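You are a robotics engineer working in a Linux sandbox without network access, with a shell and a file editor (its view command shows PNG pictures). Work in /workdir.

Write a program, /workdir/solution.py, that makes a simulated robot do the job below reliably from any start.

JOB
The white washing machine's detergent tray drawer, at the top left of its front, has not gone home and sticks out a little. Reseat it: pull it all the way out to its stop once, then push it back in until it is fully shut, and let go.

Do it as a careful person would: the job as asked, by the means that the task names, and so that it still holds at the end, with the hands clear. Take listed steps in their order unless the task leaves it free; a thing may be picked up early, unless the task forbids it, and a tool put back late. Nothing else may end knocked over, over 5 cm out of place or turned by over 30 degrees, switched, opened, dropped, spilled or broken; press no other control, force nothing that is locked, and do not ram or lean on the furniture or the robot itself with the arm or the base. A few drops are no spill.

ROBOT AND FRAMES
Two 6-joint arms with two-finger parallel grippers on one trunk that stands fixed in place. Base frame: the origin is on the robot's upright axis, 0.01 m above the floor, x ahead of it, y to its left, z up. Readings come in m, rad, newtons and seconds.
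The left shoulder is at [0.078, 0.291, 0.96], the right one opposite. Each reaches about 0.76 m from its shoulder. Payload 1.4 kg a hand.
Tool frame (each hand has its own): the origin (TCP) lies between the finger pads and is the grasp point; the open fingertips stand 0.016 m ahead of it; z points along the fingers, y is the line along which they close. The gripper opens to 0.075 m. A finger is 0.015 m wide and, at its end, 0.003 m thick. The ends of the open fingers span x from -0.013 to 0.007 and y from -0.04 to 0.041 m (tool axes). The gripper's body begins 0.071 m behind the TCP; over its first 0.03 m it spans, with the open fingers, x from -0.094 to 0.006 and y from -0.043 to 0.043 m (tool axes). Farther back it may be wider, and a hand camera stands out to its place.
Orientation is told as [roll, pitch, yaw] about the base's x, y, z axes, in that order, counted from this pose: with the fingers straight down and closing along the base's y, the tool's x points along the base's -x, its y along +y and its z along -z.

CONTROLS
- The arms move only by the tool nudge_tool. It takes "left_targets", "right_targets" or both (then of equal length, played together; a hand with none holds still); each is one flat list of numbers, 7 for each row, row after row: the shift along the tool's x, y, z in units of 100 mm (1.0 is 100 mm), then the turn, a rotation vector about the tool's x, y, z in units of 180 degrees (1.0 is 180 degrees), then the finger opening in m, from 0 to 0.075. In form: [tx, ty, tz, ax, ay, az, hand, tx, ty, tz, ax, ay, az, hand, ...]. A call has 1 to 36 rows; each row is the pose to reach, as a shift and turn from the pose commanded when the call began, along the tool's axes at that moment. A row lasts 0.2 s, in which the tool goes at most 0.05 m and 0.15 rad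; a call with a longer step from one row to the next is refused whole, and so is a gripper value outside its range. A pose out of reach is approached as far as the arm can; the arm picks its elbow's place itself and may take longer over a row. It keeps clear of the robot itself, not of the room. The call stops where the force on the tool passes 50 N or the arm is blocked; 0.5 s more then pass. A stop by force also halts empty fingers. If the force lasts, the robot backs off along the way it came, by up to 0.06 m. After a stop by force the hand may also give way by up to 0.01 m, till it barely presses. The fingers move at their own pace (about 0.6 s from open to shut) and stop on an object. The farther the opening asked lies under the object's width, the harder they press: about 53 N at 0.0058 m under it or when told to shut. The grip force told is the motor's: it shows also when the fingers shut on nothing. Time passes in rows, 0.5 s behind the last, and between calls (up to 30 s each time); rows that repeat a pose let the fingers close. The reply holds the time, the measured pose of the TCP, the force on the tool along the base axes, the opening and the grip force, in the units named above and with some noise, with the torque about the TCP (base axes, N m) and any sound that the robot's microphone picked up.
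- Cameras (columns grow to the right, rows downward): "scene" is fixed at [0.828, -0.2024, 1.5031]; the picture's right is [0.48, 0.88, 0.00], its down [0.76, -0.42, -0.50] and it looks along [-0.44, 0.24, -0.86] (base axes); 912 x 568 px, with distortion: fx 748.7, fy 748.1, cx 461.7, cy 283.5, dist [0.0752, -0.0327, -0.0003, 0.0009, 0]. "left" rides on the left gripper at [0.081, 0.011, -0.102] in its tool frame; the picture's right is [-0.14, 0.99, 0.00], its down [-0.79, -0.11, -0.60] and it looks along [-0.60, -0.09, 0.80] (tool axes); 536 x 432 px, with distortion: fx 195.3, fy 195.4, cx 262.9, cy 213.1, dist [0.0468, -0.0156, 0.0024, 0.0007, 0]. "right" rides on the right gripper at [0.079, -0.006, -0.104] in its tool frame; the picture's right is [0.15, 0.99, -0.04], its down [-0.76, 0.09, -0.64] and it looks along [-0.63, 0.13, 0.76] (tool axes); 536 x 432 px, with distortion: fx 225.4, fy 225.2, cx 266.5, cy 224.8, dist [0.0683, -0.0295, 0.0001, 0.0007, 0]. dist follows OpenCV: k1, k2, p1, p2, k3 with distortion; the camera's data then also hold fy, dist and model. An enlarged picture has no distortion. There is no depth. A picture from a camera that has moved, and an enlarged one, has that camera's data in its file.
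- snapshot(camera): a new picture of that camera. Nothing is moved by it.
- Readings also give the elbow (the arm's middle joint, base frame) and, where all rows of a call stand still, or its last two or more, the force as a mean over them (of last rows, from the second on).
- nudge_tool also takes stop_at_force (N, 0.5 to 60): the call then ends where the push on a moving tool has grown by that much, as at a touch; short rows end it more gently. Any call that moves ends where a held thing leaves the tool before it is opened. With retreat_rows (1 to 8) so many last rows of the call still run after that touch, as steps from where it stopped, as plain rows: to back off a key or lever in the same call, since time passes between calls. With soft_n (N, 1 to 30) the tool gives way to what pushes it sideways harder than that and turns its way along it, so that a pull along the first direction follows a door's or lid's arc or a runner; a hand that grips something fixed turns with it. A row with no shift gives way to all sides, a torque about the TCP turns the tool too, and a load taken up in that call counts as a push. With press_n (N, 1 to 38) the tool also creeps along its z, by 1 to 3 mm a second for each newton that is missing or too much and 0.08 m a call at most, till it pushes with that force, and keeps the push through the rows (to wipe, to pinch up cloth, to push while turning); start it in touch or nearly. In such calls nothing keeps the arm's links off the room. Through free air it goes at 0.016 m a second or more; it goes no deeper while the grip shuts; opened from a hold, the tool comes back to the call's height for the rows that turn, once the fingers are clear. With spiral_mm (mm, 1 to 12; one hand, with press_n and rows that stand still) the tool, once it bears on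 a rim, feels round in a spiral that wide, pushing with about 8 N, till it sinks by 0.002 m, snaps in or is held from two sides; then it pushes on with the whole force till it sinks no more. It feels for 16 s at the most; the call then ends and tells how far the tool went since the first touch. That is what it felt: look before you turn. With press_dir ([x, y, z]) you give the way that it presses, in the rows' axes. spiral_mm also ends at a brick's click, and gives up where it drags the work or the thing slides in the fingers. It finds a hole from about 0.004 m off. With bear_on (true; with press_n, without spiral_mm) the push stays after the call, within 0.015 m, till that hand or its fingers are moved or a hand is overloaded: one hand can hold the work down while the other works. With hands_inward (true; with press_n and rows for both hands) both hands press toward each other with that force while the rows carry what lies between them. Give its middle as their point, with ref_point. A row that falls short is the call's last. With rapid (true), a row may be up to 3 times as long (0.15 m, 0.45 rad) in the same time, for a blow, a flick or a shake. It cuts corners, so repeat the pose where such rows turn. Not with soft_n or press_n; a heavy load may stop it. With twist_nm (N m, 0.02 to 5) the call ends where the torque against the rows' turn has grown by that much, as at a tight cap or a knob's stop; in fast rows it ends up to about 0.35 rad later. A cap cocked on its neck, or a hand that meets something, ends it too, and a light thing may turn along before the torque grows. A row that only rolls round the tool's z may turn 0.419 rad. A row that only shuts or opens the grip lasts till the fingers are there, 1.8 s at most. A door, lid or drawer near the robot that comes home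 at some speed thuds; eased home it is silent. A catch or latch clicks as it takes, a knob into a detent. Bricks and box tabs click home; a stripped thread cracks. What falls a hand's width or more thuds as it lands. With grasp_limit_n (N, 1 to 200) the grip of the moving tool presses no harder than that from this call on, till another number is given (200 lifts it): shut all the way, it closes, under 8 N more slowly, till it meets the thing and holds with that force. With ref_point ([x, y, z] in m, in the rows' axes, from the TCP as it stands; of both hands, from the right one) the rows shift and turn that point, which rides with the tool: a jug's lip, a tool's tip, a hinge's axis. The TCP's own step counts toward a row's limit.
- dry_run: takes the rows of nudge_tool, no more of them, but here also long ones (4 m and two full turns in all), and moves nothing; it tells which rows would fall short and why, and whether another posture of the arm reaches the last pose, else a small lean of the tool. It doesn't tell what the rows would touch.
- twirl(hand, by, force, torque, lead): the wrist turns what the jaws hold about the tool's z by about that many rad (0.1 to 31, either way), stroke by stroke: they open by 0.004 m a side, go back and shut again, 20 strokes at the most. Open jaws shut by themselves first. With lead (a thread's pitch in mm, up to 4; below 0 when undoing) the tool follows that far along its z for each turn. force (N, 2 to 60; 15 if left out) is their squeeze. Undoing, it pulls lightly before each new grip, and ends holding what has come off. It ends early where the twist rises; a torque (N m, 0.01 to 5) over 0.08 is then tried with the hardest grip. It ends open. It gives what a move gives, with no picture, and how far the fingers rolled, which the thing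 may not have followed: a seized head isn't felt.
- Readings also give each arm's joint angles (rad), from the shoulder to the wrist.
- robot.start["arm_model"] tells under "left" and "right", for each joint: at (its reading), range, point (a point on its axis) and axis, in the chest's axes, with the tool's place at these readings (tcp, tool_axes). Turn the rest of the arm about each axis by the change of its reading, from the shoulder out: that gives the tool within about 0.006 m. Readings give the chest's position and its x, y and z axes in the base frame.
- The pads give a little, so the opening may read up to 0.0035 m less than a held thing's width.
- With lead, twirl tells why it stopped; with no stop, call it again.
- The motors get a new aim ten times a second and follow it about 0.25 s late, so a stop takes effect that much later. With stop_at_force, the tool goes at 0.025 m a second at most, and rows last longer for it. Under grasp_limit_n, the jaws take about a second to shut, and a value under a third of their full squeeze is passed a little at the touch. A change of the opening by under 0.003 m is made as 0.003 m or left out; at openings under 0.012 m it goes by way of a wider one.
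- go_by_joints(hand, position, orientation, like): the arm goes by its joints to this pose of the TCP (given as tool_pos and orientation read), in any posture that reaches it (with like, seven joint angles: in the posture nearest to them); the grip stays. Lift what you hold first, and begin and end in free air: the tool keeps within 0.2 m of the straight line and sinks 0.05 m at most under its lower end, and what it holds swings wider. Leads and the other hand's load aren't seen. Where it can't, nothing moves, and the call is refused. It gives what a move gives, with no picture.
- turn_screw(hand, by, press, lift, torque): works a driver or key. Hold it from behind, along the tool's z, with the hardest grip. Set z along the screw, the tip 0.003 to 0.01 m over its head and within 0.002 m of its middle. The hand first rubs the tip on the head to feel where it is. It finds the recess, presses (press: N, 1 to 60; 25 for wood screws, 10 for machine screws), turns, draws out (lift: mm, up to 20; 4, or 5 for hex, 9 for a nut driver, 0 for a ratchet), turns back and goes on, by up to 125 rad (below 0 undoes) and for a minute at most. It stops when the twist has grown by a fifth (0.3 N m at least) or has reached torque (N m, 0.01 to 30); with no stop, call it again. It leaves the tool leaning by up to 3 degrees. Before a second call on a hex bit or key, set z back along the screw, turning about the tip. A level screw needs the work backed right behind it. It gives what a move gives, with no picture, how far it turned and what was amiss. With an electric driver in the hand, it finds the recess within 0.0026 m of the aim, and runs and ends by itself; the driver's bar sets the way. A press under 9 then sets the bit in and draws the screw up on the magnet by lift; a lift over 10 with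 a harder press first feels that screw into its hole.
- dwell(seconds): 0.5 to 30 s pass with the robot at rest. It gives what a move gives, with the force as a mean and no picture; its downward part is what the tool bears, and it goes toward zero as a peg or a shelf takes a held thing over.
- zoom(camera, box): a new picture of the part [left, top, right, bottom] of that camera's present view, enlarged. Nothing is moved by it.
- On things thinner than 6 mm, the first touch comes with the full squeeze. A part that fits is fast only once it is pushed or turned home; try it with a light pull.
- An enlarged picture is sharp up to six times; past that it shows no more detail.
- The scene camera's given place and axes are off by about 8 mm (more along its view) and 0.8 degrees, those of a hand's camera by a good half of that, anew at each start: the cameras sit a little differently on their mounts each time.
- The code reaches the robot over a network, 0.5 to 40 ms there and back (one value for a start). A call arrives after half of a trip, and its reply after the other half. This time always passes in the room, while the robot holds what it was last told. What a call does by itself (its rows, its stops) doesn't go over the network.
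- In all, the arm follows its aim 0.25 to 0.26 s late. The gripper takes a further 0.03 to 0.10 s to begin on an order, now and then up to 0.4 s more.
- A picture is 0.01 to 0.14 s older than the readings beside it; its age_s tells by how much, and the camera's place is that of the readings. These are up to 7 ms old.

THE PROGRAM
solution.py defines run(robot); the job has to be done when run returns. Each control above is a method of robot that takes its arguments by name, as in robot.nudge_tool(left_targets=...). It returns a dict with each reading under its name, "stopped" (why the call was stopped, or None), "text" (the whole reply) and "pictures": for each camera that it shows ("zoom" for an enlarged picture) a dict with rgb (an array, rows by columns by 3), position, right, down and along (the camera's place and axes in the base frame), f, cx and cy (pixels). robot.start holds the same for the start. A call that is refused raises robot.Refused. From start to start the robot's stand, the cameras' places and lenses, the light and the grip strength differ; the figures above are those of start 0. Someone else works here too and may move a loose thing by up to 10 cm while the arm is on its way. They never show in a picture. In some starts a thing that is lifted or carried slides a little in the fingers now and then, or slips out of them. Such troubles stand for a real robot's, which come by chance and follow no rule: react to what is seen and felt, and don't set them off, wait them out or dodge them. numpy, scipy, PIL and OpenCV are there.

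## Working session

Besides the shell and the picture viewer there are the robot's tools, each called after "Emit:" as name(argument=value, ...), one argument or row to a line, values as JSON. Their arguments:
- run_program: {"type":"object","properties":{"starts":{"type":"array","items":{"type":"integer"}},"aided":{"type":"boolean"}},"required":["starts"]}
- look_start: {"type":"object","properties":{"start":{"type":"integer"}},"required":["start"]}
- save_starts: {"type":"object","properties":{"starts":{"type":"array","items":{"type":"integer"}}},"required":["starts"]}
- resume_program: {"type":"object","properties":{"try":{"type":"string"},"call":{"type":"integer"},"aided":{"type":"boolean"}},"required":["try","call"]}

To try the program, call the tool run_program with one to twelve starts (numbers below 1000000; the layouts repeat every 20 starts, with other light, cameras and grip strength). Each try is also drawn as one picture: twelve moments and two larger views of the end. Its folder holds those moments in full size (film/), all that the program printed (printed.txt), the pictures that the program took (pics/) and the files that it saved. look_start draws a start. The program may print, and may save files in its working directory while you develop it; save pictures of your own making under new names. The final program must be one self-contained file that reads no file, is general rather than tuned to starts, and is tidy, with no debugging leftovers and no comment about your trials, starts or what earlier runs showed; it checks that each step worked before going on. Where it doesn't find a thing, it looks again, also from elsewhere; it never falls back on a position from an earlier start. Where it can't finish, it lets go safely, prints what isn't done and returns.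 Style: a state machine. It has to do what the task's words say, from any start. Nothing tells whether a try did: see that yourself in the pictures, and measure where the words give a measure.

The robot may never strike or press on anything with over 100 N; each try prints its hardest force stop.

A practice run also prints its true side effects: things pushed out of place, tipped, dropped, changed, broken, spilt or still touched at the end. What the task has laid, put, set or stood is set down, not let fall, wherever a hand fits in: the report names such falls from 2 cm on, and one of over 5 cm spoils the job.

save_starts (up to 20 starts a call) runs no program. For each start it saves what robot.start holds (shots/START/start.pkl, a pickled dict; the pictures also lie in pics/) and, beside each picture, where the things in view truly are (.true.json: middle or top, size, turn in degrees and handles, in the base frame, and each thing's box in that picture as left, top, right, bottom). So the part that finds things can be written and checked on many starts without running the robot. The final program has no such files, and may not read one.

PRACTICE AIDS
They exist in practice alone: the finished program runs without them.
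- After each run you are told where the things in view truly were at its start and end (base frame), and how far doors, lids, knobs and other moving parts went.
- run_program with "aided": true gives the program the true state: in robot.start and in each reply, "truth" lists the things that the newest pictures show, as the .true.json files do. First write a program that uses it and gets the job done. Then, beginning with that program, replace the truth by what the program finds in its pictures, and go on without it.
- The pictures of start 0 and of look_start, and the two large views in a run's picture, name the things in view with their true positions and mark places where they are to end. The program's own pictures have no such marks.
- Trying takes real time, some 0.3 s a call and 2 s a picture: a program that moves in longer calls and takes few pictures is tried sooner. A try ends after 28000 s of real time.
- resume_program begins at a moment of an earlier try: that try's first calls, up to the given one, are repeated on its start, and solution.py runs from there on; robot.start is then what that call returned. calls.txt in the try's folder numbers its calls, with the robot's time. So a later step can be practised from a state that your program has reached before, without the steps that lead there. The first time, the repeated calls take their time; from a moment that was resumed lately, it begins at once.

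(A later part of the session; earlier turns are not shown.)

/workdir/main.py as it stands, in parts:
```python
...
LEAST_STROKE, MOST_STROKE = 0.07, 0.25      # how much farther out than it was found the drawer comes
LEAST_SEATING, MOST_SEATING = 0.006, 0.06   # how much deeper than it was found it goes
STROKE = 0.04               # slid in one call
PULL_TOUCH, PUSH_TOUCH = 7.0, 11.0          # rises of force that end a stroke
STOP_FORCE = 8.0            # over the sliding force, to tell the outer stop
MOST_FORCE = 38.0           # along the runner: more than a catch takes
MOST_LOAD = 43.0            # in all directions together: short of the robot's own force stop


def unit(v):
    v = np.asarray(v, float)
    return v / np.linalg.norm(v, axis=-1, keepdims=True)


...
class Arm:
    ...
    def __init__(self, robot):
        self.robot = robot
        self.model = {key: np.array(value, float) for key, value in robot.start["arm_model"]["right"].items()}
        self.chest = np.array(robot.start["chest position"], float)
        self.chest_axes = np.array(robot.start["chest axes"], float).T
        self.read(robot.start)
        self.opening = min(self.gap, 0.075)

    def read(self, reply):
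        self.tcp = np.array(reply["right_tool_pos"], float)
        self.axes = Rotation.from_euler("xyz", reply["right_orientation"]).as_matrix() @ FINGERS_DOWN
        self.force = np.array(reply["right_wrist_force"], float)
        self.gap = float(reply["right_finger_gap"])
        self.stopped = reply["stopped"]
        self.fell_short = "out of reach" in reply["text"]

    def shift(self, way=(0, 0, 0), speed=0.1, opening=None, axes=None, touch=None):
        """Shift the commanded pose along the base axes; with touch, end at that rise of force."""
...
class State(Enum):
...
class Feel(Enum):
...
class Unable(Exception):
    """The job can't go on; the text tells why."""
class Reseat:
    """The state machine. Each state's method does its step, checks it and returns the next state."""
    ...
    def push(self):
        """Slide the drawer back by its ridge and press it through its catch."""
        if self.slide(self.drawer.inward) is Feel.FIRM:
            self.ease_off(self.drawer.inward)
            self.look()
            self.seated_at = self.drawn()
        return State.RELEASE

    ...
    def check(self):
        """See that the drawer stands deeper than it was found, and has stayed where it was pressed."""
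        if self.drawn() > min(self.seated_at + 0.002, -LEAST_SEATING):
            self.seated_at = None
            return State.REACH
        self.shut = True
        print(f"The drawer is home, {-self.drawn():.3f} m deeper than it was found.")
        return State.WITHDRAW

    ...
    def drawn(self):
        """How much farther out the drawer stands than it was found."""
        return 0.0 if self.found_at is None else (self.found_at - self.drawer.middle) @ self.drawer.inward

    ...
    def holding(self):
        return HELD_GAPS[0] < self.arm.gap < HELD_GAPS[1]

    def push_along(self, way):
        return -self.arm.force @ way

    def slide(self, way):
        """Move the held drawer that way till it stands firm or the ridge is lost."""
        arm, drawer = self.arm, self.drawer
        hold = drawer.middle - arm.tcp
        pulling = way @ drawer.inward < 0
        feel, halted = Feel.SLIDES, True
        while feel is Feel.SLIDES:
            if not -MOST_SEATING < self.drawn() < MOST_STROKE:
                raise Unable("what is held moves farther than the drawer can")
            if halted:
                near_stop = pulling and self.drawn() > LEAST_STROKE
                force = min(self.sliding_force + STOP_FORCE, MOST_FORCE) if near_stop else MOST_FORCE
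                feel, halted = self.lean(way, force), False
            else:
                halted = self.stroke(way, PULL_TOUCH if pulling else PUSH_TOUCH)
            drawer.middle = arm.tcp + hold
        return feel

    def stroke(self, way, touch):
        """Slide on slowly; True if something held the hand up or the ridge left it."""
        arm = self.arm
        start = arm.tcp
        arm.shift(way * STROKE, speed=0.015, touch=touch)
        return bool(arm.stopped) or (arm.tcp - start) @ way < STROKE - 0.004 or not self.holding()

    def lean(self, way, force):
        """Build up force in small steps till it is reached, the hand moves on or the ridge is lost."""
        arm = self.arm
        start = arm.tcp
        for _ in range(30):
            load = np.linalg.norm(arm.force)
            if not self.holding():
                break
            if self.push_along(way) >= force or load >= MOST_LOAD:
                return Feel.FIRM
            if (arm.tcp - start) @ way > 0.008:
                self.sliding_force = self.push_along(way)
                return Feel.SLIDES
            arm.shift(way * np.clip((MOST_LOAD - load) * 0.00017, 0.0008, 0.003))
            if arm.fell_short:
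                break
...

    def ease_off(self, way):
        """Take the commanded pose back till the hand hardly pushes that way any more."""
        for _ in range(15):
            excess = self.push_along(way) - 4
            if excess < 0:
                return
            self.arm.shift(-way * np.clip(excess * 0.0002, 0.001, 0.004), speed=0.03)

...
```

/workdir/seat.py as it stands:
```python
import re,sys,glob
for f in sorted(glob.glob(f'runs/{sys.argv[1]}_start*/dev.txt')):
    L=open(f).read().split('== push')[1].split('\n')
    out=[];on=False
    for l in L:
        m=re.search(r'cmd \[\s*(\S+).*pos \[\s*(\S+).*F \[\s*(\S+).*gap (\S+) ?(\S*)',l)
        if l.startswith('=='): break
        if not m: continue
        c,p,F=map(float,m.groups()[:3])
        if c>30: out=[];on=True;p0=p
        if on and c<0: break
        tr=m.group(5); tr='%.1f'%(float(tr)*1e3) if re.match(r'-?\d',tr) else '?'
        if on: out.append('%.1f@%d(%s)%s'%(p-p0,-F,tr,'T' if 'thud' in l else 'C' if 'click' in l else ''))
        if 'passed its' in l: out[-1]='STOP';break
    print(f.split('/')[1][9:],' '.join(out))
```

```bash
cd /workdir && awk '/== push/{p=1} p' runs/012_start118/dev.txt | sed -n 10,22p | cut -c1-140; python - <<'EOF'
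s = open('/workdir/main.py').read()
def rep(a, b):
    global s
    assert s.count(a) == 1, a
    s = s.replace(a, b)
def between(a, b, new):
    global s
    i, j = s.index(a), s.index(b)
    assert s.count(a) == 1 and s.count(b) == 1 and i < j
    s = s[:i] + new + s[j:]
between('STOP_FORCE = 8.0', '\n\ndef unit', '''STOP_FORCE = 8.0            # over the sliding force, to tell the outer stop
SEAT_FORCE = 24.0           # the least with which the drawer is pressed home
SEAT_GIVE = 45e-6           # m per N: a drawer that gives more than this still rides on its catch
MOST_LOAD = 42.0            # more than any catch or stiff runner takes
''')
rep('''        self.fell_short = "out of reach" in reply["text"]
''', '''        self.fell_short = "out of reach" in reply["text"]
        self.heard = str(reply.get("heard", ""))
''')
between('    def slide(self, way):', '    def ease_off(self, way):', '''    def slide(self, way):
        """Move the held drawer that way till it stands firm or the ridge is lost."""
        arm, drawer = self.arm, self.drawer
        hold = drawer.middle - arm.tcp
        touch, at_end = (PULL_TOUCH, self.at_stop) if way @ drawer.inward < 0 else (PUSH_TOUCH, self.at_seat)
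        feel, halted = Feel.SLIDES, True
        while feel is Feel.SLIDES:
            if not -MOST_SEATING < self.drawn() < MOST_STROKE:
                raise Unable("what is held moves farther than the drawer can")
            if halted:
                feel, halted = self.lean(way, at_end), False
            else:
                halted = self.stroke(way, touch)
            drawer.middle = arm.tcp + hold
        return feel

    def stroke(self, way, touch):
        """Slide on slowly; True if something held the hand up or the ridge left it."""
        arm = self.arm
        start = arm.tcp
        arm.shift(way * STROKE, speed=0.008, touch=touch)
        return (bool(arm.stopped) or not self.holding() or (arm.tcp - start) @ way < STROKE - 0.004
                or self.push_along(way) > self.sliding_force + 4)

    def lean(self, way, at_end):
        """Build up force in small steps till the end is felt, the hand moves on or the ridge is lost."""
        arm = self.arm
        start = arm.tcp
        trace = []
        for _ in range(30):
            if not self.holding():
                break
            trace.append((self.push_along(way), (arm.tcp - start) @ way))
            spare = MOST_LOAD - np.linalg.norm(arm.force)
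            if spare <= 0 or at_end(trace):
                return Feel.FIRM
            if trace[-1][1] > 0.008:
                self.sliding_force = trace[-1][0]
                return Feel.SLIDES
            arm.shift(way * np.clip(spare * 0.00017, 0.001, 0.003))
            if arm.stopped or arm.fell_short:
                return Feel.FIRM if trace[-1][0] > SEAT_FORCE else Feel.LOST
        return Feel.LOST

    def at_stop(self, trace):
        """Whether a trace of (force, advance) ends at the outer stop, and not on a stiff runner."""
        return self.drawn() > LEAST_STROKE and trace[-1][0] >= self.sliding_force + STOP_FORCE

    def at_seat(self, trace):
        """Whether a trace of (force, advance) ends past the catch: heard to, or giving no more."""
        force, advance = trace[-1]
        unyielding = any(force - less >= 7 and advance - before < SEAT_GIVE * (force - less)
                         for less, before in trace)
        return force >= SEAT_FORCE and (unyielding or "thud" in self.arm.heard or "click" in self.arm.heard)

''')
open('/workdir/main.py', 'w').write(s)
EOF
cat main.py devlog.py > solution.py && python -c "import solution" && grep -n "MOST_FORCE" main.py
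```

```text
  t 65.3 cmd [ 3. -0.  0.] pos [-151.4   -9.1  -59. ] F [-5.   2.7  3.5] gap 14.5 0.1505   
  t 69.0 cmd [40. -0.  0.] pos [-111.8   -9.8  -58.6] F [-5.8  0.6  2.7] gap 14.5 0.1113   
  t 72.7 cmd [40. -0.  0.] pos [-71.  -10.3 -58.4] F [-4.5  0.8  2.9] gap 14.5 0.0709   
  t 76.4 cmd [40. -0.  0.] pos [-31.  -11.1 -58.1] F [-5.7  1.4  3.3] gap 14.5 0.031   
  t 79.4 cmd [40. -0.  0.] pos [  0.2 -12.4 -57.4] F [-0.2  0.4 -0.3] gap 14.5 -0.0  the force on the tool passed its l  
  t 80.5 cmd [ 3. -0.  0.] pos [  0.3 -11.9 -57.8] F [-8.1  1.3  2.5] gap 14.5 -0.0   
  t 81.6 cmd [ 3. -0.  0.] pos [  0.4 -11.7 -57.7] F [-14.2   3.8   4.7] gap 14.5 -0.0   
  t 82.8 cmd [ 3. -0.  0.] pos [  0.6 -11.8 -58.1] F [-21.8   5.9   9. ] gap 14.5 -0.0   
  t 83.9 cmd [ 3. -0.  0.] pos [  0.6 -11.8 -58.1] F [-27.    8.   10.3] gap 14.3 -0.0   
  t 85.0 cmd [2.2 0.  0. ] pos [  0.8 -11.7 -58.3] F [-35.6  11.   14.2] gap 14.3 -0.0   
  t 86.1 cmd [0.8 0.  0. ] pos [  0.8 -11.7 -58.3] F [-34.6   9.9  13.8] gap 14.3 -0.0   
  t 87.2 cmd [0.8 0.  0. ] pos [  0.8 -11.7 -58.4] F [-38.2  11.   14.6] gap 14.3 -0.0   
  t 88.3 cmd [-4.  0.  0.] pos [  0.9 -11.9 -58.2] F [-31.2   8.5  12. ] gap 14.5 -0.0   
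```

Emit:
run_program(
  starts=[107,112,115,118,119,120,121,122,123,127,129,131],
  aided=true,
)

```text
start 107: the program ran to its end; ended at 106 s after 72 calls; force stops 0; side effects: none; picture: runs/013_start107/film.png
truly, at the start (base frame, m): detergent drawer middle [0.752, -0.003, 0.735], slid to 0.0191 (shut 0.0, open 0.143); dish brush middle [0.698, 0.345, 0.857], turned -152.0 degrees
truly, at the end (base frame, m): detergent drawer middle [0.765, 0.012, 0.735], slid to 0.0 (shut 0.0, open 0.143); steel mixing bowl middle [0.792, 0.174, 0.889], turned -94.0 degrees; dish brush middle [0.698, 0.345, 0.857], turned -152.0 degrees
truly, parts that move: detergent drawer slides from 0 (shut) to 143 (open) mm: 19.1 at the start, -0 to 142.9 on the way, 0 at the end; washing machine programme dial turns from 0 (shut) to 300 (open) degrees: -0 at the start, -0 to -0 on the way, -0 at the end; right sink cupboard door turns from 0 (shut) to 88 (open) degrees: 0 at the start, 0 to 0 on the way, 0 at the end
The drawer met its stop after 0.131 m.
The drawer is home, 0.018 m deeper than it was found.
Done: the drawer was pulled out to its stop and is shut.

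start 112: the program ran to its end; ended at 113 s after 77 calls; force stops 0; side effects: none; picture: runs/013_start112/film.png
truly, at the start (base frame, m): detergent drawer middle [0.706, -0.073, 0.738], slid to 0.0192 (shut 0.0, open 0.144); dish brush middle [0.695, 0.292, 0.862], turned -153.0 degrees; steel mixing bowl middle [0.755, 0.075, 0.894], turned -174.0 degrees
truly, at the end (base frame, m): detergent drawer middle [0.721, -0.061, 0.738], slid to 0.0 (shut 0.0, open 0.144); steel mixing bowl middle [0.755, 0.075, 0.894], turned -174.0 degrees; dish brush middle [0.695, 0.292, 0.862], turned -153.0 degrees; sponge middle [0.966, -0.277, 0.859]
truly, parts that move: detergent drawer slides from 0 (shut) to 144 (open) mm: 19.2 at the start, -0 to 144.3 on the way, 0 at the end; washing machine programme dial turns from 0 (shut) to 300 (open) degrees: -0 at the start, -0 to -0 on the way, -0 at the end; right sink cupboard door turns from 0 (shut) to 88 (open) degrees: 0 at the start, 0 to 0 on the way, 0 at the end
The drawer met its stop after 0.133 m.
The drawer is home, 0.019 m deeper than it was found.
Done: the drawer was pulled out to its stop and is shut.

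start 115: the program ran to its end; ended at 111 s after 76 calls; force stops 1, the hardest at 50 N; side effects: none; picture: runs/013_start115/film.png
truly, at the start (base frame, m): detergent drawer middle [0.684, -0.036, 0.741], slid to 0.0193 (shut 0.0, open 0.145); dish brush middle [0.639, 0.36, 0.864], turned -140.0 degrees; steel mixing bowl middle [0.728, 0.184, 0.897], turned -136.0 degrees; right sink cupboard door middle [0.46, 0.221, 0.448], turned to 0.0 degrees (shut 0.0, open 88.0)
truly, at the end (base frame, m): detergent drawer middle [0.698, -0.023, 0.741], slid to 0.0 (shut 0.0, open 0.145); washing machine programme dial middle [0.823, -0.223, 0.746], turned to -0.0 degrees (shut 0.0, open 300.0); dish brush middle [0.639, 0.36, 0.864], turned -140.0 degrees; steel mixing bowl middle [0.728, 0.184, 0.897], turned -136.0 degrees; right sink cupboard door middle [0.46, 0.221, 0.448], turned to 0.0 degrees (shut 0.0, open 88.0); sponge middle [0.966, -0.111, 0.861]
truly, parts that move: detergent drawer slides from 0 (shut) to 145 (open) mm: 19.3 at the start, -0 to 144.5 on the way, 0 at the end; right sink cupboard door turns from 0 (shut) to 88 (open) degrees: 0 at the start, 0 to 0 on the way, 0 at the end; washing machine programme dial turns from 0 (shut) to 300 (open) degrees: -0 at the start, -0 to -0 on the way, -0 at the end
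The drawer met its stop after 0.132 m.
The drawer is home, 0.019 m deeper than it was found.
Done: the drawer was pulled out to its stop and is shut.

start 118: the program ran to its end; ended at 114 s after 77 calls; force stops 0; side effects: none; picture: runs/013_start118/film.png
truly, at the start (base frame, m): detergent drawer middle [0.649, 0.046, 0.802], slid to 0.0209 (shut 0.0, open 0.156); dish brush middle [0.638, 0.485, 0.936], turned -128.0 degrees; sugar jar middle [0.77, 0.509, 0.967], turned -51.0 degrees; kitchen tap lever middle [0.695, 0.767, 0.993], turned to -0.0 degrees (shut 0.0, open 40.0); steel mixing bowl middle [0.69, 0.205, 0.971], turned -161.0 degrees
truly, at the end (base frame, m): detergent drawer middle [0.663, 0.061, 0.802], slid to 0.0 (shut 0.0, open 0.156); dish brush middle [0.638, 0.485, 0.936], turned -128.0 degrees; steel mixing bowl middle [0.69, 0.205, 0.971], turned -161.0 degrees; kitchen tap lever middle [0.695, 0.767, 0.993], turned to -0.0 degrees (shut 0.0, open 40.0)
truly, parts that move: detergent drawer slides from 0 (shut) to 156 (open) mm: 20.9 at the start, -0 to 156.4 on the way, 0 at the end; kitchen tap lever turns from 0 (shut) to 40 (open) degrees: -0 at the start, -0 to -0 on the way, -0 at the end; washing machine programme dial turns from 0 (shut) to 300 (open) degrees: 0 at the start, 0 to 0 on the way, 0 at the end
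The drawer met its stop after 0.141 m.
The drawer is home, 0.021 m deeper than it was found.
Done: the drawer was pulled out to its stop and is shut.

start 119: the program ran to its end; ended at 108 s after 74 calls; force stops 1, the hardest at 50 N; side effects: none; picture: runs/013_start119/film.png
truly, at the start (base frame, m): detergent drawer middle [0.7, -0.013, 0.744], slid to 0.0193 (shut 0.0, open 0.145); dish brush middle [0.724, 0.418, 0.868], turned -128.0 degrees; kitchen tap spout middle [0.666, 0.664, 1.155], turned to 0.0 degrees (shut 0.0, open 60.0); kitchen tap lever middle [0.756, 0.655, 0.92], turned to 0.0 degrees (shut 0.0, open 40.0)
truly, at the end (base frame, m): detergent drawer middle [0.713, 0.001, 0.744], slid to 0.0 (shut 0.0, open 0.145); dish brush middle [0.724, 0.418, 0.868], turned -128.0 degrees; steel mixing bowl middle [0.72, 0.142, 0.9], turned -127.0 degrees; kitchen tap spout middle [0.666, 0.664, 1.155], turned to 0.0 degrees (shut 0.0, open 60.0); kitchen tap lever middle [0.756, 0.655, 0.92], turned to 0.0 degrees (shut 0.0, open 40.0)
truly, parts that move: detergent drawer slides from 0 (shut) to 145 (open) mm: 19.3 at the start, -0 to 145 on the way, 0 at the end; kitchen tap spout turns from 0 (shut) to 60 (open) degrees: 0 at the start, 0 to 0 on the way, 0 at the end; kitchen tap lever turns from 0 (shut) to 40 (open) degrees: 0 at the start, 0 to 0 on the way, 0 at the end; right sink cupboard door turns from 0 (shut) to 88 (open) degrees: 0 at the start, 0 to 0 on the way, 0 at the end
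The drawer met its stop after 0.132 m.
The drawer is home, 0.019 m deeper than it was found.
Done: the drawer was pulled out to its stop and is shut.

start 120: the program ran to its end; ended at 107 s after 69 calls; force stops 1, the hardest at 50 N; side effects: none; picture: runs/013_start120/film.png
truly, at the start (base frame, m): detergent drawer middle [0.713, 0.022, 0.827], slid to 0.0216 (shut 0.0, open 0.162); dish brush middle [0.678, 0.472, 0.965], turned -123.0 degrees
truly, at the end (base frame, m): detergent drawer middle [0.728, 0.038, 0.827], slid to 0.0001 (shut 0.0, open 0.162); washing machine programme dial middle [0.873, -0.183, 0.833], turned to 0.0 degrees (shut 0.0, open 300.0); steel mixing bowl middle [0.717, 0.213, 1.001], turned -143.0 degrees; sponge middle [0.977, -0.108, 0.962]
truly, parts that move: detergent drawer slides from 0 (shut) to 162 (open) mm: 21.6 at the start, -0 to 161.7 on the way, 0.1 at the end; washing machine programme dial turns from 0 (shut) to 300 (open) degrees: 0 at the start, 0 to 0 on the way, 0 at the end
The drawer met its stop after 0.145 m.
The drawer is home, 0.021 m deeper than it was found.
Done: the drawer was pulled out to its stop and is shut.

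start 121: the program ran to its end; ended at 116 s after 80 calls; force stops 0; side effects: none; picture: runs/013_start121/film.png
truly, at the start (base frame, m): detergent drawer middle [0.714, -0.064, 0.733], slid to 0.019 (shut 0.0, open 0.143); dish brush middle [0.704, 0.347, 0.855], turned -124.0 degrees
truly, at the end (base frame, m): detergent drawer middle [0.728, -0.051, 0.733], slid to 0.0 (shut 0.0, open 0.143); steel mixing bowl middle [0.787, 0.121, 0.886], turned -128.0 degrees; dish brush middle [0.704, 0.347, 0.855], turned -124.0 degrees
truly, parts that move: detergent drawer slides from 0 (shut) to 143 (open) mm: 19 at the start, 0 to 142.6 on the way, 0 at the end; washing machine programme dial turns from 0 (shut) to 300 (open) degrees: -0 at the start, -0 to -0 on the way, -0 at the end; right sink cupboard door turns from 0 (shut) to 88 (open) degrees: 0 at the start, 0 to 0 on the way, 0 at the end
The drawer met its stop after 0.130 m.
The drawer is home, 0.018 m deeper than it was found.
Done: the drawer was pulled out to its stop and is shut.

start 122: the program ran to its end; ended at 121 s after 82 calls; force stops 0; side effects: none; picture: runs/013_start122/film.png
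truly, at the start (base frame, m): detergent drawer middle [0.57, 0.067, 0.823], slid to 0.0212 (shut 0.0, open 0.159); dish brush middle [0.568, 0.51, 0.959], turned -123.0 degrees; steel mixing bowl middle [0.58, 0.26, 0.994], turned -106.0 degrees; washing machine programme dial middle [0.71, -0.147, 0.829], turned to 0.0 degrees (shut 0.0, open 300.0)
truly, at the end (base frame, m): detergent drawer middle [0.586, 0.081, 0.823], slid to 0.0001 (shut 0.0, open 0.159); dish brush middle [0.568, 0.51, 0.959], turned -123.0 degrees; washing machine programme dial middle [0.71, -0.147, 0.829], turned to 0.0 degrees (shut 0.0, open 300.0); steel mixing bowl middle [0.58, 0.26, 0.994], turned -106.0 degrees
truly, parts that move: detergent drawer slides from 0 (shut) to 159 (open) mm: 21.2 at the start, -0 to 158.9 on the way, 0.1 at the end; washing machine programme dial turns from 0 (shut) to 300 (open) degrees: 0 at the start, 0 to 0 on the way, 0 at the end; washing machine power key slides from 0 (shut) to 3 (open) mm: -0 at the start, -0 to -0 on the way, -0 at the end
The drawer met its stop after 0.143 m.
The drawer is home, 0.022 m deeper than it was found.
Done: the drawer was pulled out to its stop and is shut.

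start 123: the program ran to its end; ended at 115 s after 82 calls; force stops 1, the hardest at 50 N; side effects: none; picture: runs/013_start123/film.png
truly, at the start (base frame, m): detergent drawer middle [0.714, -0.006, 0.727], slid to 0.0188 (shut 0.0, open 0.141); dish brush middle [0.645, 0.335, 0.848], turned -148.0 degrees
truly, at the end (base frame, m): detergent drawer middle [0.726, 0.008, 0.727], slid to 0.0 (shut 0.0, open 0.141); washing machine programme dial middle [0.86, -0.18, 0.732], turned to -0.0 degrees (shut 0.0, open 300.0); dish brush middle [0.645, 0.335, 0.848], turned -148.0 degrees; steel mixing bowl middle [0.759, 0.228, 0.879], turned -102.0 degrees
truly, parts that move: detergent drawer slides from 0 (shut) to 141 (open) mm: 18.8 at the start, -0 to 141.3 on the way, 0 at the end; washing machine programme dial turns from 0 (shut) to 300 (open) degrees: -0 at the start, -0 to -0 on the way, -0 at the end; right sink cupboard door turns from 0 (shut) to 88 (open) degrees: 0 at the start, 0 to 0 on the way, 0 at the end
The drawer met its stop after 0.129 m.
The drawer is home, 0.018 m deeper than it was found.
Done: the drawer was pulled out to its stop and is shut.

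start 127: the program ran to its end; ended at 121 s after 89 calls; force stops 2, the hardest at 50 N; side effects: none; picture: runs/013_start127/film.png
truly, at the start (base frame, m): detergent drawer middle [0.752, -0.003, 0.735], slid to 0.0191 (shut 0.0, open 0.143); dish brush middle [0.698, 0.345, 0.857], turned -152.0 degrees
truly, at the end (base frame, m): detergent drawer middle [0.765, 0.012, 0.735], slid to 0.0001 (shut 0.0, open 0.143); steel mixing bowl middle [0.792, 0.174, 0.889], turned -94.0 degrees; dish brush middle [0.698, 0.345, 0.857], turned -152.0 degrees
truly, parts that move: detergent drawer slides from 0 (shut) to 143 (open) mm: 19.1 at the start, -0 to 142.9 on the way, 0.1 at the end; washing machine programme dial turns from 0 (shut) to 300 (open) degrees: -0 at the start, -0 to -0 on the way, -0 at the end; right sink cupboard door turns from 0 (shut) to 88 (open) degrees: 0 at the start, 0 to 0 on the way, 0 at the end
The drawer met its stop after 0.130 m.
The drawer is home, 0.018 m deeper than it was found.
Done: the drawer was pulled out to its stop and is shut.

start 129: the program ran to its end; ended at 112 s after 73 calls; force stops 0; side effects: none; picture: runs/013_start129/film.png
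truly, at the start (base frame, m): detergent drawer middle [0.72, -0.024, 0.815], slid to 0.0212 (shut 0.0, open 0.159)
truly, at the end (base frame, m): detergent drawer middle [0.735, -0.009, 0.815], slid to 0.0 (shut 0.0, open 0.159)
truly, parts that move: detergent drawer slides from 0 (shut) to 159 (open) mm: 21.2 at the start, -0 to 158.8 on the way, 0 at the end
The drawer met its stop after 0.143 m.
The drawer is home, 0.020 m deeper than it was found.
Done: the drawer was pulled out to its stop and is shut.

start 131: the program ran to its end; ended at 113 s after 75 calls; force stops 1, the hardest at 50 N; side effects: none; picture: runs/013_start131/film.png
truly, at the start (base frame, m): detergent drawer middle [0.733, -0.08, 0.8], slid to 0.0207 (shut 0.0, open 0.155)
truly, at the end (base frame, m): detergent drawer middle [0.749, -0.067, 0.8], slid to 0.0 (shut 0.0, open 0.155); steel mixing bowl middle [0.804, 0.115, 0.967], turned -131.0 degrees; sponge middle [0.996, -0.239, 0.929]; washing machine power key middle [0.966, -0.416, 0.779], slid to -0.0 (shut 0.0, open 0.003)
truly, parts that move: detergent drawer slides from 0 (shut) to 155 (open) mm: 20.7 at the start, -0 to 155.3 on the way, 0 at the end; washing machine power key slides from 0 (shut) to 3 (open) mm: -0 at the start, -0 to -0 on the way, -0 at the end
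The drawer met its stop after 0.140 m.
The drawer is home, 0.020 m deeper than it was found.
Done: the drawer was pulled out to its stop and is shut.
```

```bash
cd /workdir && python seat.py 013; for s in 115 119 120 123 127 131; do echo "## $s"; grep -B3 -A2 "passed its" runs/013_start$s/dev.txt | cut -c1-140; done; for f in runs/013_*/dev.txt; do grep -E '^==' $f | tr '\n' ' ' | sed 's/== //g'; awk '/== push/{p=1} p' $f | grep -o "drawn.*" | tr '\n' ' '; echo; done
```

```text
107 0.0@-2(3.7) 0.9@7(3.7) 2.4@14(2.4) 4.9@17(-0.0)T 5.3@31(-0.0)
112 0.0@1(2.8) 0.1@6(2.8) 0.8@13(2.5) 3.3@15(-0.0)T 3.8@24(-0.0) 4.0@27(-0.0) 4.3@30(-0.0) 4.7@30(-0.0) 4.8@34(-0.0) 5.0@36(-0.0) 5.0@36(-0.0)
115 0.0@0(3.7) 0.2@6(3.7) 0.9@12(3.3) 1.6@17(2.8) 2.6@19(1.9) 4.2@28(-0.0) 4.3@32(-0.0) 4.3@32(-0.0) 4.3@34(-0.0) 4.3@34(-0.0) STOP
118 0.0@0(-0.0)T 0.1@7(-0.0) 0.2@16(-0.0) 0.4@23(-0.0) 0.4@27(-0.0)
119 0.0@1(3.1) 0.2@7(3.2) 1.0@14(2.7) 2.9@17(0.9) 4.3@28(-0.0) 4.4@30(-0.0) 4.5@33(-0.0) 4.5@32(-0.0) 4.6@35(-0.0) STOP
120 0.0@2(-0.0) 0.7@12(-0.0) 1.1@20(-0.0) 1.6@29(-0.0) 1.9@33(-0.0) 2.0@36(-0.0) STOP
121 0.0@1(0.0)T 0.3@4(0.0) 1.0@15(-0.0) 1.2@22(-0.0) 1.5@24(-0.0) 1.9@29(-0.0) 2.1@32(-0.0) 2.1@31(-0.0) 2.3@33(-0.0) 2.4@35(-0.0)
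122 0.0@0(-0.0)T 0.1@4(-0.0) 0.3@10(-0.0) 0.6@18(-0.0) 0.6@23(-0.0) 0.9@28(-0.0)
123 0.0@-8(1.8) 1.2@5(1.8) 2.1@12(1.1) 3.6@17(-0.0) 4.2@25(-0.0) 4.4@25(-0.0) 4.7@29(-0.0) 5.1@30(-0.0) 5.4@32(-0.0) STOP
127 0.0@-10(1.4) 0.2@9(1.4) 2.2@11(-0.0) STOP
129 0.0@2(2.9) 0.0@7(3.0) 1.0@14(2.3) 3.4@16(-0.0)T 3.7@26(-0.0)
131 0.0@0(3.4) 0.3@6(3.4) 0.7@12(3.3) 1.7@19(2.5) 4.0@20(0.3)T 4.6@29(-0.0) 4.7@32(-0.0) 4.7@34(-0.0) STOP
## 115
  t 100.0 cmd [ 1. -0.  0.] pos [ -7.1   1.3 -50.5] F [-32.3  13.4  16.8] gap 13.7 -0.0   
  t 101.1 cmd [ 1. -0.  0.] pos [ -7.1   1.3 -50.5] F [-34.9  14.5  17.9] gap 13.7 -0.0   
  t 102.2 cmd [ 1. -0.  0.] pos [ -7.1   1.3 -50.5] F [-34.8  14.4  18.4] gap 13.7 -0.0   
  t 103.1 cmd [ 1. -0.  0.] pos [ -7.6   1.2 -49.3] F [ 2.8 -1.5 -0.1] gap 13.4 0.0 the force on the tool passed its li  
     look True tip [2.6 1.1 4.4] drawn -18.6
== release
## 119
  t 97.7 cmd [ 1. -0.  0.] pos [ -0.4  -4.7 -48.6] F [-33.9  13.4  16.5] gap 13.2 -0.0   
  t 98.8 cmd [ 1. -0.  0.] pos [ -0.4  -4.7 -48.6] F [-32.8  13.1  15.8] gap 13.2 -0.0   
  t 99.9 cmd [ 1. -0.  0.] pos [ -0.3  -4.8 -48.6] F [-35.5  14.3  16.9] gap 13.2 -0.0   
  t 100.7 cmd [ 1. -0.  0.] pos [ -1.3  -4.4 -46.9] F [-1.9  0.6 -0.1] gap 13.2 0.0 the force on the tool passed its li  
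     look True tip [ 1.4 -0.3  4.5] drawn -19.8
== release
## 120
  t 95.9 cmd [ 3. -0.  0.] pos [  3.3  -2.1 -63.4] F [-29.1  11.    9.4] gap 14.6 -0.0   
  t 97.0 cmd [ 1.6 -0.   0. ] pos [  3.6  -2.1 -63.6] F [-33.1  13.1  11.6] gap 14.6 -0.0   
  t 98.1 cmd [ 1. -0.  0.] pos [  3.7  -2.1 -63.8] F [-36.   15.1  12.9] gap 14.6 -0.0   
  t 99.0 cmd [ 1. -0.  0.] pos [  2.4  -2.  -62.2] F [-3.8  2.5  0.5] gap 14.4 0.0 the force on the tool passed its li  
     look True tip [1.4 2.2 4.6] drawn -21.8
== release
## 123
  t 103.6 cmd [1.9 0.  0. ] pos [  4.    5.  -57.7] F [-29.4  14.2  12.3] gap 12.2 -0.0   
  t 104.7 cmd [ 1.2 -0.   0. ] pos [  4.4   4.8 -57.6] F [-30.8  14.   13.5] gap 12.2 -0.0   
  t 105.8 cmd [ 1. -0.  0.] pos [  4.7   4.7 -57.8] F [-32.8  15.3  13.9] gap 12.2 -0.0   
  t 106.8 cmd [ 1. -0.  0.] pos [  3.4   4.7 -56.6] F [-2.3  1.6  0.5] gap 11.9 0.0001 the force on the tool passed its li  
     look True tip [ 2.1 -0.4  4. ] drawn -19.5
== release
## 127
  t 88.5 cmd [40.  0.  0.] pos [ -2.8  -0.4 -48.3] F [10.2 -5.4 -1.1] gap 13.2 0.0014  the force on the tool changed by a  
  t 89.6 cmd [ 3. -0.  0.] pos [ -2.6   0.  -49.4] F [-9.1  4.6  5. ] gap 13.1 0.0014   
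  t 90.8 cmd [ 3. -0.  0.] pos [ -0.6   0.1 -49.3] F [-11.    4.5   4.4] gap 13.1 -0.0   
  t 91.7 cmd [ 3. -0.  0.] pos [ -1.   -0.1 -49. ] F [-2.2  0.2  0.5] gap 13.0 -0.0 the force on the tool passed its li  
== release
  t 93.0 cmd [0. 0. 0.] pos [ -1.8  -0.6 -50.7] F [-5.4  1.8  2.4] gap 19.0 -0.0   
--
  t 111.1 cmd [ 2. -0.  0.] pos [ -0.8  -0.4 -50.8] F [-19.9   9.2  10.1] gap 20.2 -0.0   
  t 112.2 cmd [ 1. -0.  0.] pos [ -0.6  -0.8 -50.8] F [-26.7  12.8  12.6] gap 12.8 -0.0   
== push
  t 113.2 cmd [ 1.7 -0.   0. ] pos [ -1.3  -0.8 -49.8] F [-1.4  1.1  1.5] gap 12.6 0.0 the force on the tool passed its li  
     look True tip [2.7 0.7 5. ] drawn -19.6
== release
## 131
  t 102.0 cmd [ 3. -0.  0.] pos [ -3.4  -3.7 -61.5] F [-29.5  12.6  11.7] gap 14.3 -0.0   
  t 103.2 cmd [1.3 0.  0. ] pos [ -3.3  -3.6 -61.6] F [-32.2  13.3  12.8] gap 14.3 -0.0   
  t 104.3 cmd [ 1. -0.  0.] pos [ -3.3  -3.6 -61.7] F [-34.8  13.9  13.6] gap 14.3 -0.0   
  t 105.2 cmd [ 1. -0.  0.] pos [ -4.3  -3.3 -59.9] F [-1.3  0.5 -0.1] gap 14.1 0.0 the force on the tool passed its li  
     look True tip [1.2 0.1 4.3] drawn -20.6
== release
search survey reach grip pull push release check withdraw drawn -18.9 drawn -17.8 
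search survey reach grip pull push release check withdraw drawn -20.1 drawn -18.6 
search survey reach grip pull push release check withdraw drawn -18.6 drawn -19.1 
search survey reach grip pull push release check withdraw drawn -20.7 drawn -20.8 
search survey reach grip pull push release check withdraw drawn -19.8 drawn -19.0 
search survey reach grip pull push release check withdraw drawn -21.8 drawn -20.6 
search survey reach grip pull push release check withdraw drawn -20.0 drawn -18.4 
search search survey reach grip pull push release check withdraw drawn -21.7 drawn -21.6 
search survey reach grip pull push release check withdraw drawn -19.5 drawn -18.3 
search survey reach grip pull push release reach grip push release check withdraw drawn -18.0 drawn -19.2 drawn -19.6 drawn -19.4 drawn -19.3 drawn -19.3 drawn -19.3 drawn -19.8 drawn -19.6 drawn -18.3 
search survey reach grip pull push release check withdraw drawn -21.0 drawn -20.3 
search survey reach grip pull push release check withdraw drawn -20.6 drawn -19.7 
```

```bash
cd /workdir && python - <<'EOF'
s = open('/workdir/main.py').read()
def rep(a, b):
    global s
    assert s.count(a) == 1, a
    s = s.replace(a, b)
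rep('''        self.heard = str(reply.get("heard", ""))
''', '''        self.heard += str(reply.get("heard", ""))
''')
rep('''        self.read(robot.start)
''', '''        self.heard = ""
        self.read(robot.start)
''')
rep('''        """Slide the drawer back by its ridge and press it through its catch."""
''', '''        """Slide the drawer back by its ridge and press it through its catch."""
        self.arm.heard = ""
''')
rep('''            arm.shift(way * np.clip(spare * 0.00017, 0.001, 0.003))
            if arm.stopped or arm.fell_short:
                return Feel.FIRM if trace[-1][0] > SEAT_FORCE else Feel.LOST
''', '''            arm.shift(way * np.clip(spare * 0.00017, 0.001, 0.003), speed=0.003)
            if (arm.stopped or arm.fell_short) and trace[-1][0] > SEAT_FORCE:
                return Feel.FIRM
''')
rep('self.seated_at + 0.002,', 'self.seated_at + 0.0025,')
open('/workdir/main.py', 'w').write(s)
EOF
cat main.py devlog.py > solution.py && python -c "import solution"
```

```text
(no output)
```

Emit:
run_program(
  starts=[115,119,120,123,127,131,147,167],
  aided=true,
)

```text
start 115: the program ran to its end; ended at 133 s after 78 calls; force stops 0; side effects: none; picture: runs/014_start115/film.png
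truly, at the start (base frame, m): detergent drawer middle [0.684, -0.036, 0.741], slid to 0.0193 (shut 0.0, open 0.145); dish brush middle [0.639, 0.36, 0.864], turned -140.0 degrees; steel mixing bowl middle [0.728, 0.184, 0.897], turned -136.0 degrees; right sink cupboard door middle [0.46, 0.221, 0.448], turned to 0.0 degrees (shut 0.0, open 88.0)
truly, at the end (base frame, m): detergent drawer middle [0.698, -0.023, 0.741], slid to 0.0 (shut 0.0, open 0.145); washing machine programme dial middle [0.823, -0.223, 0.746], turned to -0.0 degrees (shut 0.0, open 300.0); dish brush middle [0.639, 0.36, 0.864], turned -140.0 degrees; steel mixing bowl middle [0.728, 0.184, 0.897], turned -136.0 degrees; right sink cupboard door middle [0.46, 0.221, 0.448], turned to 0.0 degrees (shut 0.0, open 88.0); sponge middle [0.966, -0.111, 0.861]
truly, parts that move: detergent drawer slides from 0 (shut) to 145 (open) mm: 19.3 at the start, -0 to 144.5 on the way, 0 at the end; right sink cupboard door turns from 0 (shut) to 88 (open) degrees: 0 at the start, 0 to 0 on the way, 0 at the end; washing machine programme dial turns from 0 (shut) to 300 (open) degrees: -0 at the start, -0 to -0 on the way, -0 at the end
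The drawer met its stop after 0.133 m.
The drawer is home, 0.019 m deeper than it was found.
Done: the drawer was pulled out to its stop and is shut.

start 119: the program ran to its end; ended at 127 s after 72 calls; force stops 0; side effects: none; picture: runs/014_start119/film.png
truly, at the start (base frame, m): detergent drawer middle [0.7, -0.013, 0.744], slid to 0.0193 (shut 0.0, open 0.145); dish brush middle [0.724, 0.418, 0.868], turned -128.0 degrees; kitchen tap spout middle [0.666, 0.664, 1.155], turned to 0.0 degrees (shut 0.0, open 60.0); kitchen tap lever middle [0.756, 0.655, 0.92], turned to 0.0 degrees (shut 0.0, open 40.0)
truly, at the end (base frame, m): detergent drawer middle [0.713, 0.001, 0.744], slid to 0.0 (shut 0.0, open 0.145); dish brush middle [0.724, 0.418, 0.868], turned -128.0 degrees; steel mixing bowl middle [0.72, 0.142, 0.9], turned -127.0 degrees; kitchen tap spout middle [0.666, 0.664, 1.155], turned to 0.0 degrees (shut 0.0, open 60.0); kitchen tap lever middle [0.756, 0.655, 0.92], turned to 0.0 degrees (shut 0.0, open 40.0)
truly, parts that move: detergent drawer slides from 0 (shut) to 145 (open) mm: 19.3 at the start, -0 to 145 on the way, 0 at the end; kitchen tap spout turns from 0 (shut) to 60 (open) degrees: 0 at the start, 0 to 0 on the way, 0 at the end; kitchen tap lever turns from 0 (shut) to 40 (open) degrees: 0 at the start, 0 to 0 on the way, 0 at the end; right sink cupboard door turns from 0 (shut) to 88 (open) degrees: 0 at the start, 0 to 0 on the way, 0 at the end
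The drawer met its stop after 0.133 m.
The drawer is home, 0.019 m deeper than it was found.
Done: the drawer was pulled out to its stop and is shut.

start 120: the program ran to its end; ended at 126 s after 72 calls; force stops 0; side effects: none; picture: runs/014_start120/film.png
truly, at the start (base frame, m): detergent drawer middle [0.713, 0.022, 0.827], slid to 0.0216 (shut 0.0, open 0.162); dish brush middle [0.678, 0.472, 0.965], turned -123.0 degrees
truly, at the end (base frame, m): detergent drawer middle [0.728, 0.038, 0.827], slid to 0.0001 (shut 0.0, open 0.162); washing machine programme dial middle [0.873, -0.183, 0.833], turned to 0.0 degrees (shut 0.0, open 300.0); steel mixing bowl middle [0.717, 0.213, 1.001], turned -143.0 degrees; sponge middle [0.977, -0.108, 0.962]
truly, parts that move: detergent drawer slides from 0 (shut) to 162 (open) mm: 21.6 at the start, 0 to 161.7 on the way, 0.1 at the end; washing machine programme dial turns from 0 (shut) to 300 (open) degrees: 0 at the start, 0 to 0 on the way, 0 at the end
The drawer met its stop after 0.145 m.
The drawer is home, 0.021 m deeper than it was found.
Done: the drawer was pulled out to its stop and is shut.

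start 123: the program ran to its end; ended at 120 s after 70 calls; force stops 1, the hardest at 50 N; side effects: none; picture: runs/014_start123/film.png
truly, at the start (base frame, m): detergent drawer middle [0.714, -0.006, 0.727], slid to 0.0188 (shut 0.0, open 0.141); dish brush middle [0.645, 0.335, 0.848], turned -148.0 degrees
truly, at the end (base frame, m): detergent drawer middle [0.726, 0.008, 0.727], slid to 0.0001 (shut 0.0, open 0.141); washing machine programme dial middle [0.86, -0.18, 0.732], turned to -0.0 degrees (shut 0.0, open 300.0); dish brush middle [0.645, 0.335, 0.848], turned -148.0 degrees; steel mixing bowl middle [0.759, 0.228, 0.879], turned -102.0 degrees
truly, parts that move: detergent drawer slides from 0 (shut) to 141 (open) mm: 18.8 at the start, -0 to 141.3 on the way, 0.1 at the end; washing machine programme dial turns from 0 (shut) to 300 (open) degrees: -0 at the start, -0 to -0 on the way, -0 at the end; right sink cupboard door turns from 0 (shut) to 88 (open) degrees: 0 at the start, 0 to 0 on the way, 0 at the end
The drawer met its stop after 0.129 m.
The drawer is home, 0.018 m deeper than it was found.
Done: the drawer was pulled out to its stop and is shut.

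start 127: the program ran to its end; ended at 139 s after 81 calls; force stops 1, the hardest at 50 N; side effects: none; picture: runs/014_start127/film.png
truly, at the start (base frame, m): detergent drawer middle [0.752, -0.003, 0.735], slid to 0.0191 (shut 0.0, open 0.143); dish brush middle [0.698, 0.345, 0.857], turned -152.0 degrees
truly, at the end (base frame, m): detergent drawer middle [0.765, 0.012, 0.735], slid to 0.0001 (shut 0.0, open 0.143); steel mixing bowl middle [0.792, 0.174, 0.889], turned -94.0 degrees; dish brush middle [0.698, 0.345, 0.857], turned -152.0 degrees
truly, parts that move: detergent drawer slides from 0 (shut) to 143 (open) mm: 19.1 at the start, -0 to 142.9 on the way, 0.1 at the end; washing machine programme dial turns from 0 (shut) to 300 (open) degrees: -0 at the start, -0 to -0 on the way, -0 at the end; right sink cupboard door turns from 0 (shut) to 88 (open) degrees: 0 at the start, 0 to 0 on the way, 0 at the end
The drawer met its stop after 0.130 m.
The drawer is home, 0.017 m deeper than it was found.
Done: the drawer was pulled out to its stop and is shut.

start 131: the program ran to its end; ended at 139 s after 80 calls; force stops 0; side effects: none; picture: runs/014_start131/film.png
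truly, at the start (base frame, m): detergent drawer middle [0.733, -0.08, 0.8], slid to 0.0207 (shut 0.0, open 0.155)
truly, at the end (base frame, m): detergent drawer middle [0.749, -0.067, 0.8], slid to 0.0 (shut 0.0, open 0.155); steel mixing bowl middle [0.804, 0.115, 0.967], turned -131.0 degrees; sponge middle [0.996, -0.239, 0.929]; washing machine power key middle [0.966, -0.416, 0.779], slid to -0.0 (shut 0.0, open 0.003)
truly, parts that move: detergent drawer slides from 0 (shut) to 155 (open) mm: 20.7 at the start, -0 to 155.3 on the way, 0 at the end; washing machine power key slides from 0 (shut) to 3 (open) mm: -0 at the start, -0 to -0 on the way, -0 at the end
The drawer met its stop after 0.141 m.
The drawer is home, 0.020 m deeper than it was found.
Done: the drawer was pulled out to its stop and is shut.

start 147: the program ran to its end; ended at 129 s after 77 calls; force stops 1, the hardest at 50 N; side effects: none; picture: runs/014_start147/film.png
truly, at the start (base frame, m): detergent drawer middle [0.752, -0.003, 0.735], slid to 0.0191 (shut 0.0, open 0.143); dish brush middle [0.698, 0.345, 0.857], turned -152.0 degrees; steel mixing bowl middle [0.792, 0.174, 0.889], turned -94.0 degrees
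truly, at the end (base frame, m): detergent drawer middle [0.765, 0.012, 0.735], slid to 0.0 (shut 0.0, open 0.143); dish brush middle [0.698, 0.345, 0.857], turned -152.0 degrees; steel mixing bowl middle [0.792, 0.174, 0.889], turned -94.0 degrees
truly, parts that move: detergent drawer slides from 0 (shut) to 143 (open) mm: 19.1 at the start, -0 to 142.9 on the way, 0 at the end; washing machine programme dial turns from 0 (shut) to 300 (open) degrees: -0 at the start, -0 to -0 on the way, -0 at the end; right sink cupboard door turns from 0 (shut) to 88 (open) degrees: 0 at the start, 0 to 0 on the way, 0 at the end
The drawer met its stop after 0.130 m.
The drawer is home, 0.018 m deeper than it was found.
Done: the drawer was pulled out to its stop and is shut.

start 167: the program ran to its end; ended at 121 s after 70 calls; force stops 1, the hardest at 50 N; side effects: none; picture: runs/014_start167/film.png
truly, at the start (base frame, m): detergent drawer middle [0.752, -0.003, 0.735], slid to 0.0191 (shut 0.0, open 0.143); dish brush middle [0.698, 0.345, 0.857], turned -152.0 degrees; steel mixing bowl middle [0.792, 0.174, 0.889], turned -94.0 degrees; right sink cupboard door middle [0.516, 0.239, 0.446], turned to 0.0 degrees (shut 0.0, open 88.0)
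truly, at the end (base frame, m): detergent drawer middle [0.765, 0.012, 0.735], slid to 0.0 (shut 0.0, open 0.143); dish brush middle [0.698, 0.345, 0.857], turned -152.0 degrees; sponge middle [0.991, -0.081, 0.854]; steel mixing bowl middle [0.792, 0.174, 0.889], turned -94.0 degrees; right sink cupboard door middle [0.516, 0.239, 0.446], turned to 0.0 degrees (shut 0.0, open 88.0)
truly, parts that move: detergent drawer slides from 0 (shut) to 143 (open) mm: 19.1 at the start, -0 to 142.9 on the way, 0 at the end; right sink cupboard door turns from 0 (shut) to 88 (open) degrees: 0 at the start, 0 to 0 on the way, 0 at the end
The drawer met its stop after 0.129 m.
The drawer is home, 0.017 m deeper than it was found.
Done: the drawer was pulled out to its stop and is shut.
```

```bash
cd /workdir && python seat.py 014; for s in 123 127 147 167; do echo "## $s"; grep -B3 -A2 "passed its" runs/014_start$s/dev.txt | cut -c1-140; done; grep -c SHORT runs/01[34]*/dev.txt | grep -v ':0'
```

```text
115 0.0@1(3.6) 0.3@10(3.5) 1.0@15(2.9) 1.6@17(2.5) 2.0@23(1.9) 4.0@25(-0.0) 4.2@28(-0.0) 4.2@36(-0.0)
119 0.0@1(3.1) 0.1@8(3.2) 0.8@12(2.7) 2.4@17(1.2) 3.9@23(-0.0) 4.3@31(-0.0)
120 0.0@1(0.0)T 0.3@8(-0.0) 1.0@16(-0.0) 1.7@30(-0.0)
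123 0.0@-3(1.7) 0.1@6(1.7) 1.1@10(0.8) 2.5@18(-0.0) 3.4@26(-0.0) 3.9@31(-0.0) 4.3@33(-0.0) 4.3@32(-0.0) STOP
127 0.0@6(0.0) 0.5@21(-0.0) STOP
131 0.0@0(3.4) 0.2@6(3.4) 0.9@15(3.0) 1.3@18(2.6) 2.5@22(1.6) 4.5@28(-0.0)T
147 0.0@-3(2.8) 0.6@4(2.8) 2.5@10(0.9) 3.9@29(-0.0) STOP
167 0.0@0(3.0) 0.4@9(3.0) 2.8@14(0.5) 4.1@31(-0.0) 4.2@31(-0.0) STOP
## 123
  t 109.0 cmd [1.7 0.  0. ] pos [  5.4   4.1 -57.1] F [-31.2  14.1  13.2] gap 12.4 -0.0   
  t 110.3 cmd [ 1. -0.  0.] pos [  5.8   4.2 -57.5] F [-33.4  16.6  15.3] gap 12.4 -0.0   
  t 111.6 cmd [ 1. -0.  0.] pos [  5.8   4.2 -57.4] F [-32.8  14.9  14.7] gap 12.4 -0.0   
  t 112.4 cmd [ 1. -0.  0.] pos [  4.4   4.5 -56. ] F [-3.1  2.1  1.6] gap 12.2 0.0 the force on the tool passed its li  
     look True tip [ 1.5 -0.5  4.4] drawn -19.7
== release
## 127
  t 121.1 cmd [3. 0. 0.] pos [ -2.8   0.1 -50.5] F [-19.6  10.4   9.2] gap 13.0 -0.0   thud
  t 122.1 cmd [40.  0.  0.] pos [ -3.1   0.3 -50.1] F [-6.   4.   3.7] gap 12.9 0.0 the force on the tool changed by as  
  t 124.0 cmd [3. 0. 0.] pos [ -2.6   0.2 -50.6] F [-21.3  11.1   8. ] gap 12.9 -0.0   
  t 125.5 cmd [ 2.8 -0.   0. ] pos [ -2.7   0.5 -49.7] F [-1.5  0.2  0.6] gap 12.8 0.0 the force on the tool passed its li  
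  t 127.4 cmd [3. 0. 0.] pos [ -2.4   0.2 -50.8] F [-22.3  10.9   9.7] gap 12.8 -0.0   
  t 129.4 cmd [ 2.6 -0.   0. ] pos [ -2.2   0.1 -51.2] F [-28.6  15.8  12.1] gap 12.9 -0.0   
## 147
  t 115.6 cmd [ 3. -0.  0.] pos [-11.3  -4.4 -45.6] F [-4.1  1.8  2. ] gap 13.2 0.0028   
  t 117.5 cmd [ 3. -0.  0.] pos [ -9.4  -4.4 -46. ] F [-10.5   6.1   5.4] gap 13.2 0.0009   
  t 119.4 cmd [ 3. -0.  0.] pos [ -8.   -4.8 -46.2] F [-29.2  14.9  12.7] gap 13.2 -0.0   
  t 120.5 cmd [ 1.2 -0.   0. ] pos [ -8.5  -4.8 -45.5] F [-2.   0.9  0.7] gap 12.9 -0.0 the force on the tool passed its li  
     look True tip [ 1.9 -2.8  4.8] drawn -19.0
== release
## 167
  t 108.7 cmd [ 3. -0.  0.] pos [ -3.7  -8.8 -54.2] F [-14.1   7.6   7.5] gap 12.8 0.0005   
  t 110.6 cmd [ 3. -0.  0.] pos [ -2.4  -9.1 -54.9] F [-31.4  15.5  14. ] gap 12.8 -0.0   
  t 111.9 cmd [1. 0. 0.] pos [ -2.3  -9.2 -54.9] F [-31.3  16.1  14.3] gap 12.8 -0.0   
  t 112.7 cmd [1. 0. 0.] pos [ -3.3  -9.  -54.1] F [-0.8  0.7  0.2] gap 12.8 0.0 the force on the tool passed its li  
     look True tip [2.7 0.7 4.5] drawn -18.4
== release
```

```bash
cd /workdir && python - <<'EOF'
s = open('/workdir/main.py').read()
def rep(a, b):
    global s
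    assert s.count(a) == 1, a
    s = s.replace(a, b)
rep('''            if trace[-1][1] > 0.008:
''', '''            if trace[-1][1] > 0.008 and trace[-1][0] < trace[-2][0] + 2:
''')
rep('spare * 0.00017', 'spare * 0.0001')
rep('''any(force - less >= 7 and advance''', '''any(force / 2 <= less <= force - 7 and advance''')
rep('SEAT_FORCE = 24.0 ', 'SEAT_FORCE = 25.0 ')
open('/workdir/main.py', 'w').write(s)
EOF
cat > faults.py <<'EOF'


# ---- development: injected faults ----
def _faults():
    done = set()
    def once(k):
        if k in done: return False
        done.add(k); print('INJECT', k); return True
    grip, pull, stroke, release = Reseat.grip, Reseat.slide, Reseat.stroke, Reseat.release
    def g(self):
        if once('miss'): self.arm.shift(-0.022 * self.drawer.inward)
        return grip(self)
    def p(self, way):
        r = pull(self, way)
        if not self.pulled_out and once('lost at stop'): return Feel.LOST
        return r
    def s(self, way, touch):
        r = stroke(self, way, touch)
        if self.pulled_out and once('lost pushing'):
            self.arm.shift(opening=0.024); self.arm.shift(-0.02 * self.drawer.inward); self.arm.shift(opening=0.0); return True
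        return r
    def rl(self):
        r = release(self)
        if 'lost pushing' in done and once('blind'): return State.SEARCH
        return r
    Reseat.grip, Reseat.slide, Reseat.stroke, Reseat.release = g, p, s, rl
_faults()
EOF
cat main.py devlog.py faults.py > solution.py && python -c "import solution"
```

```text
(no output)
```

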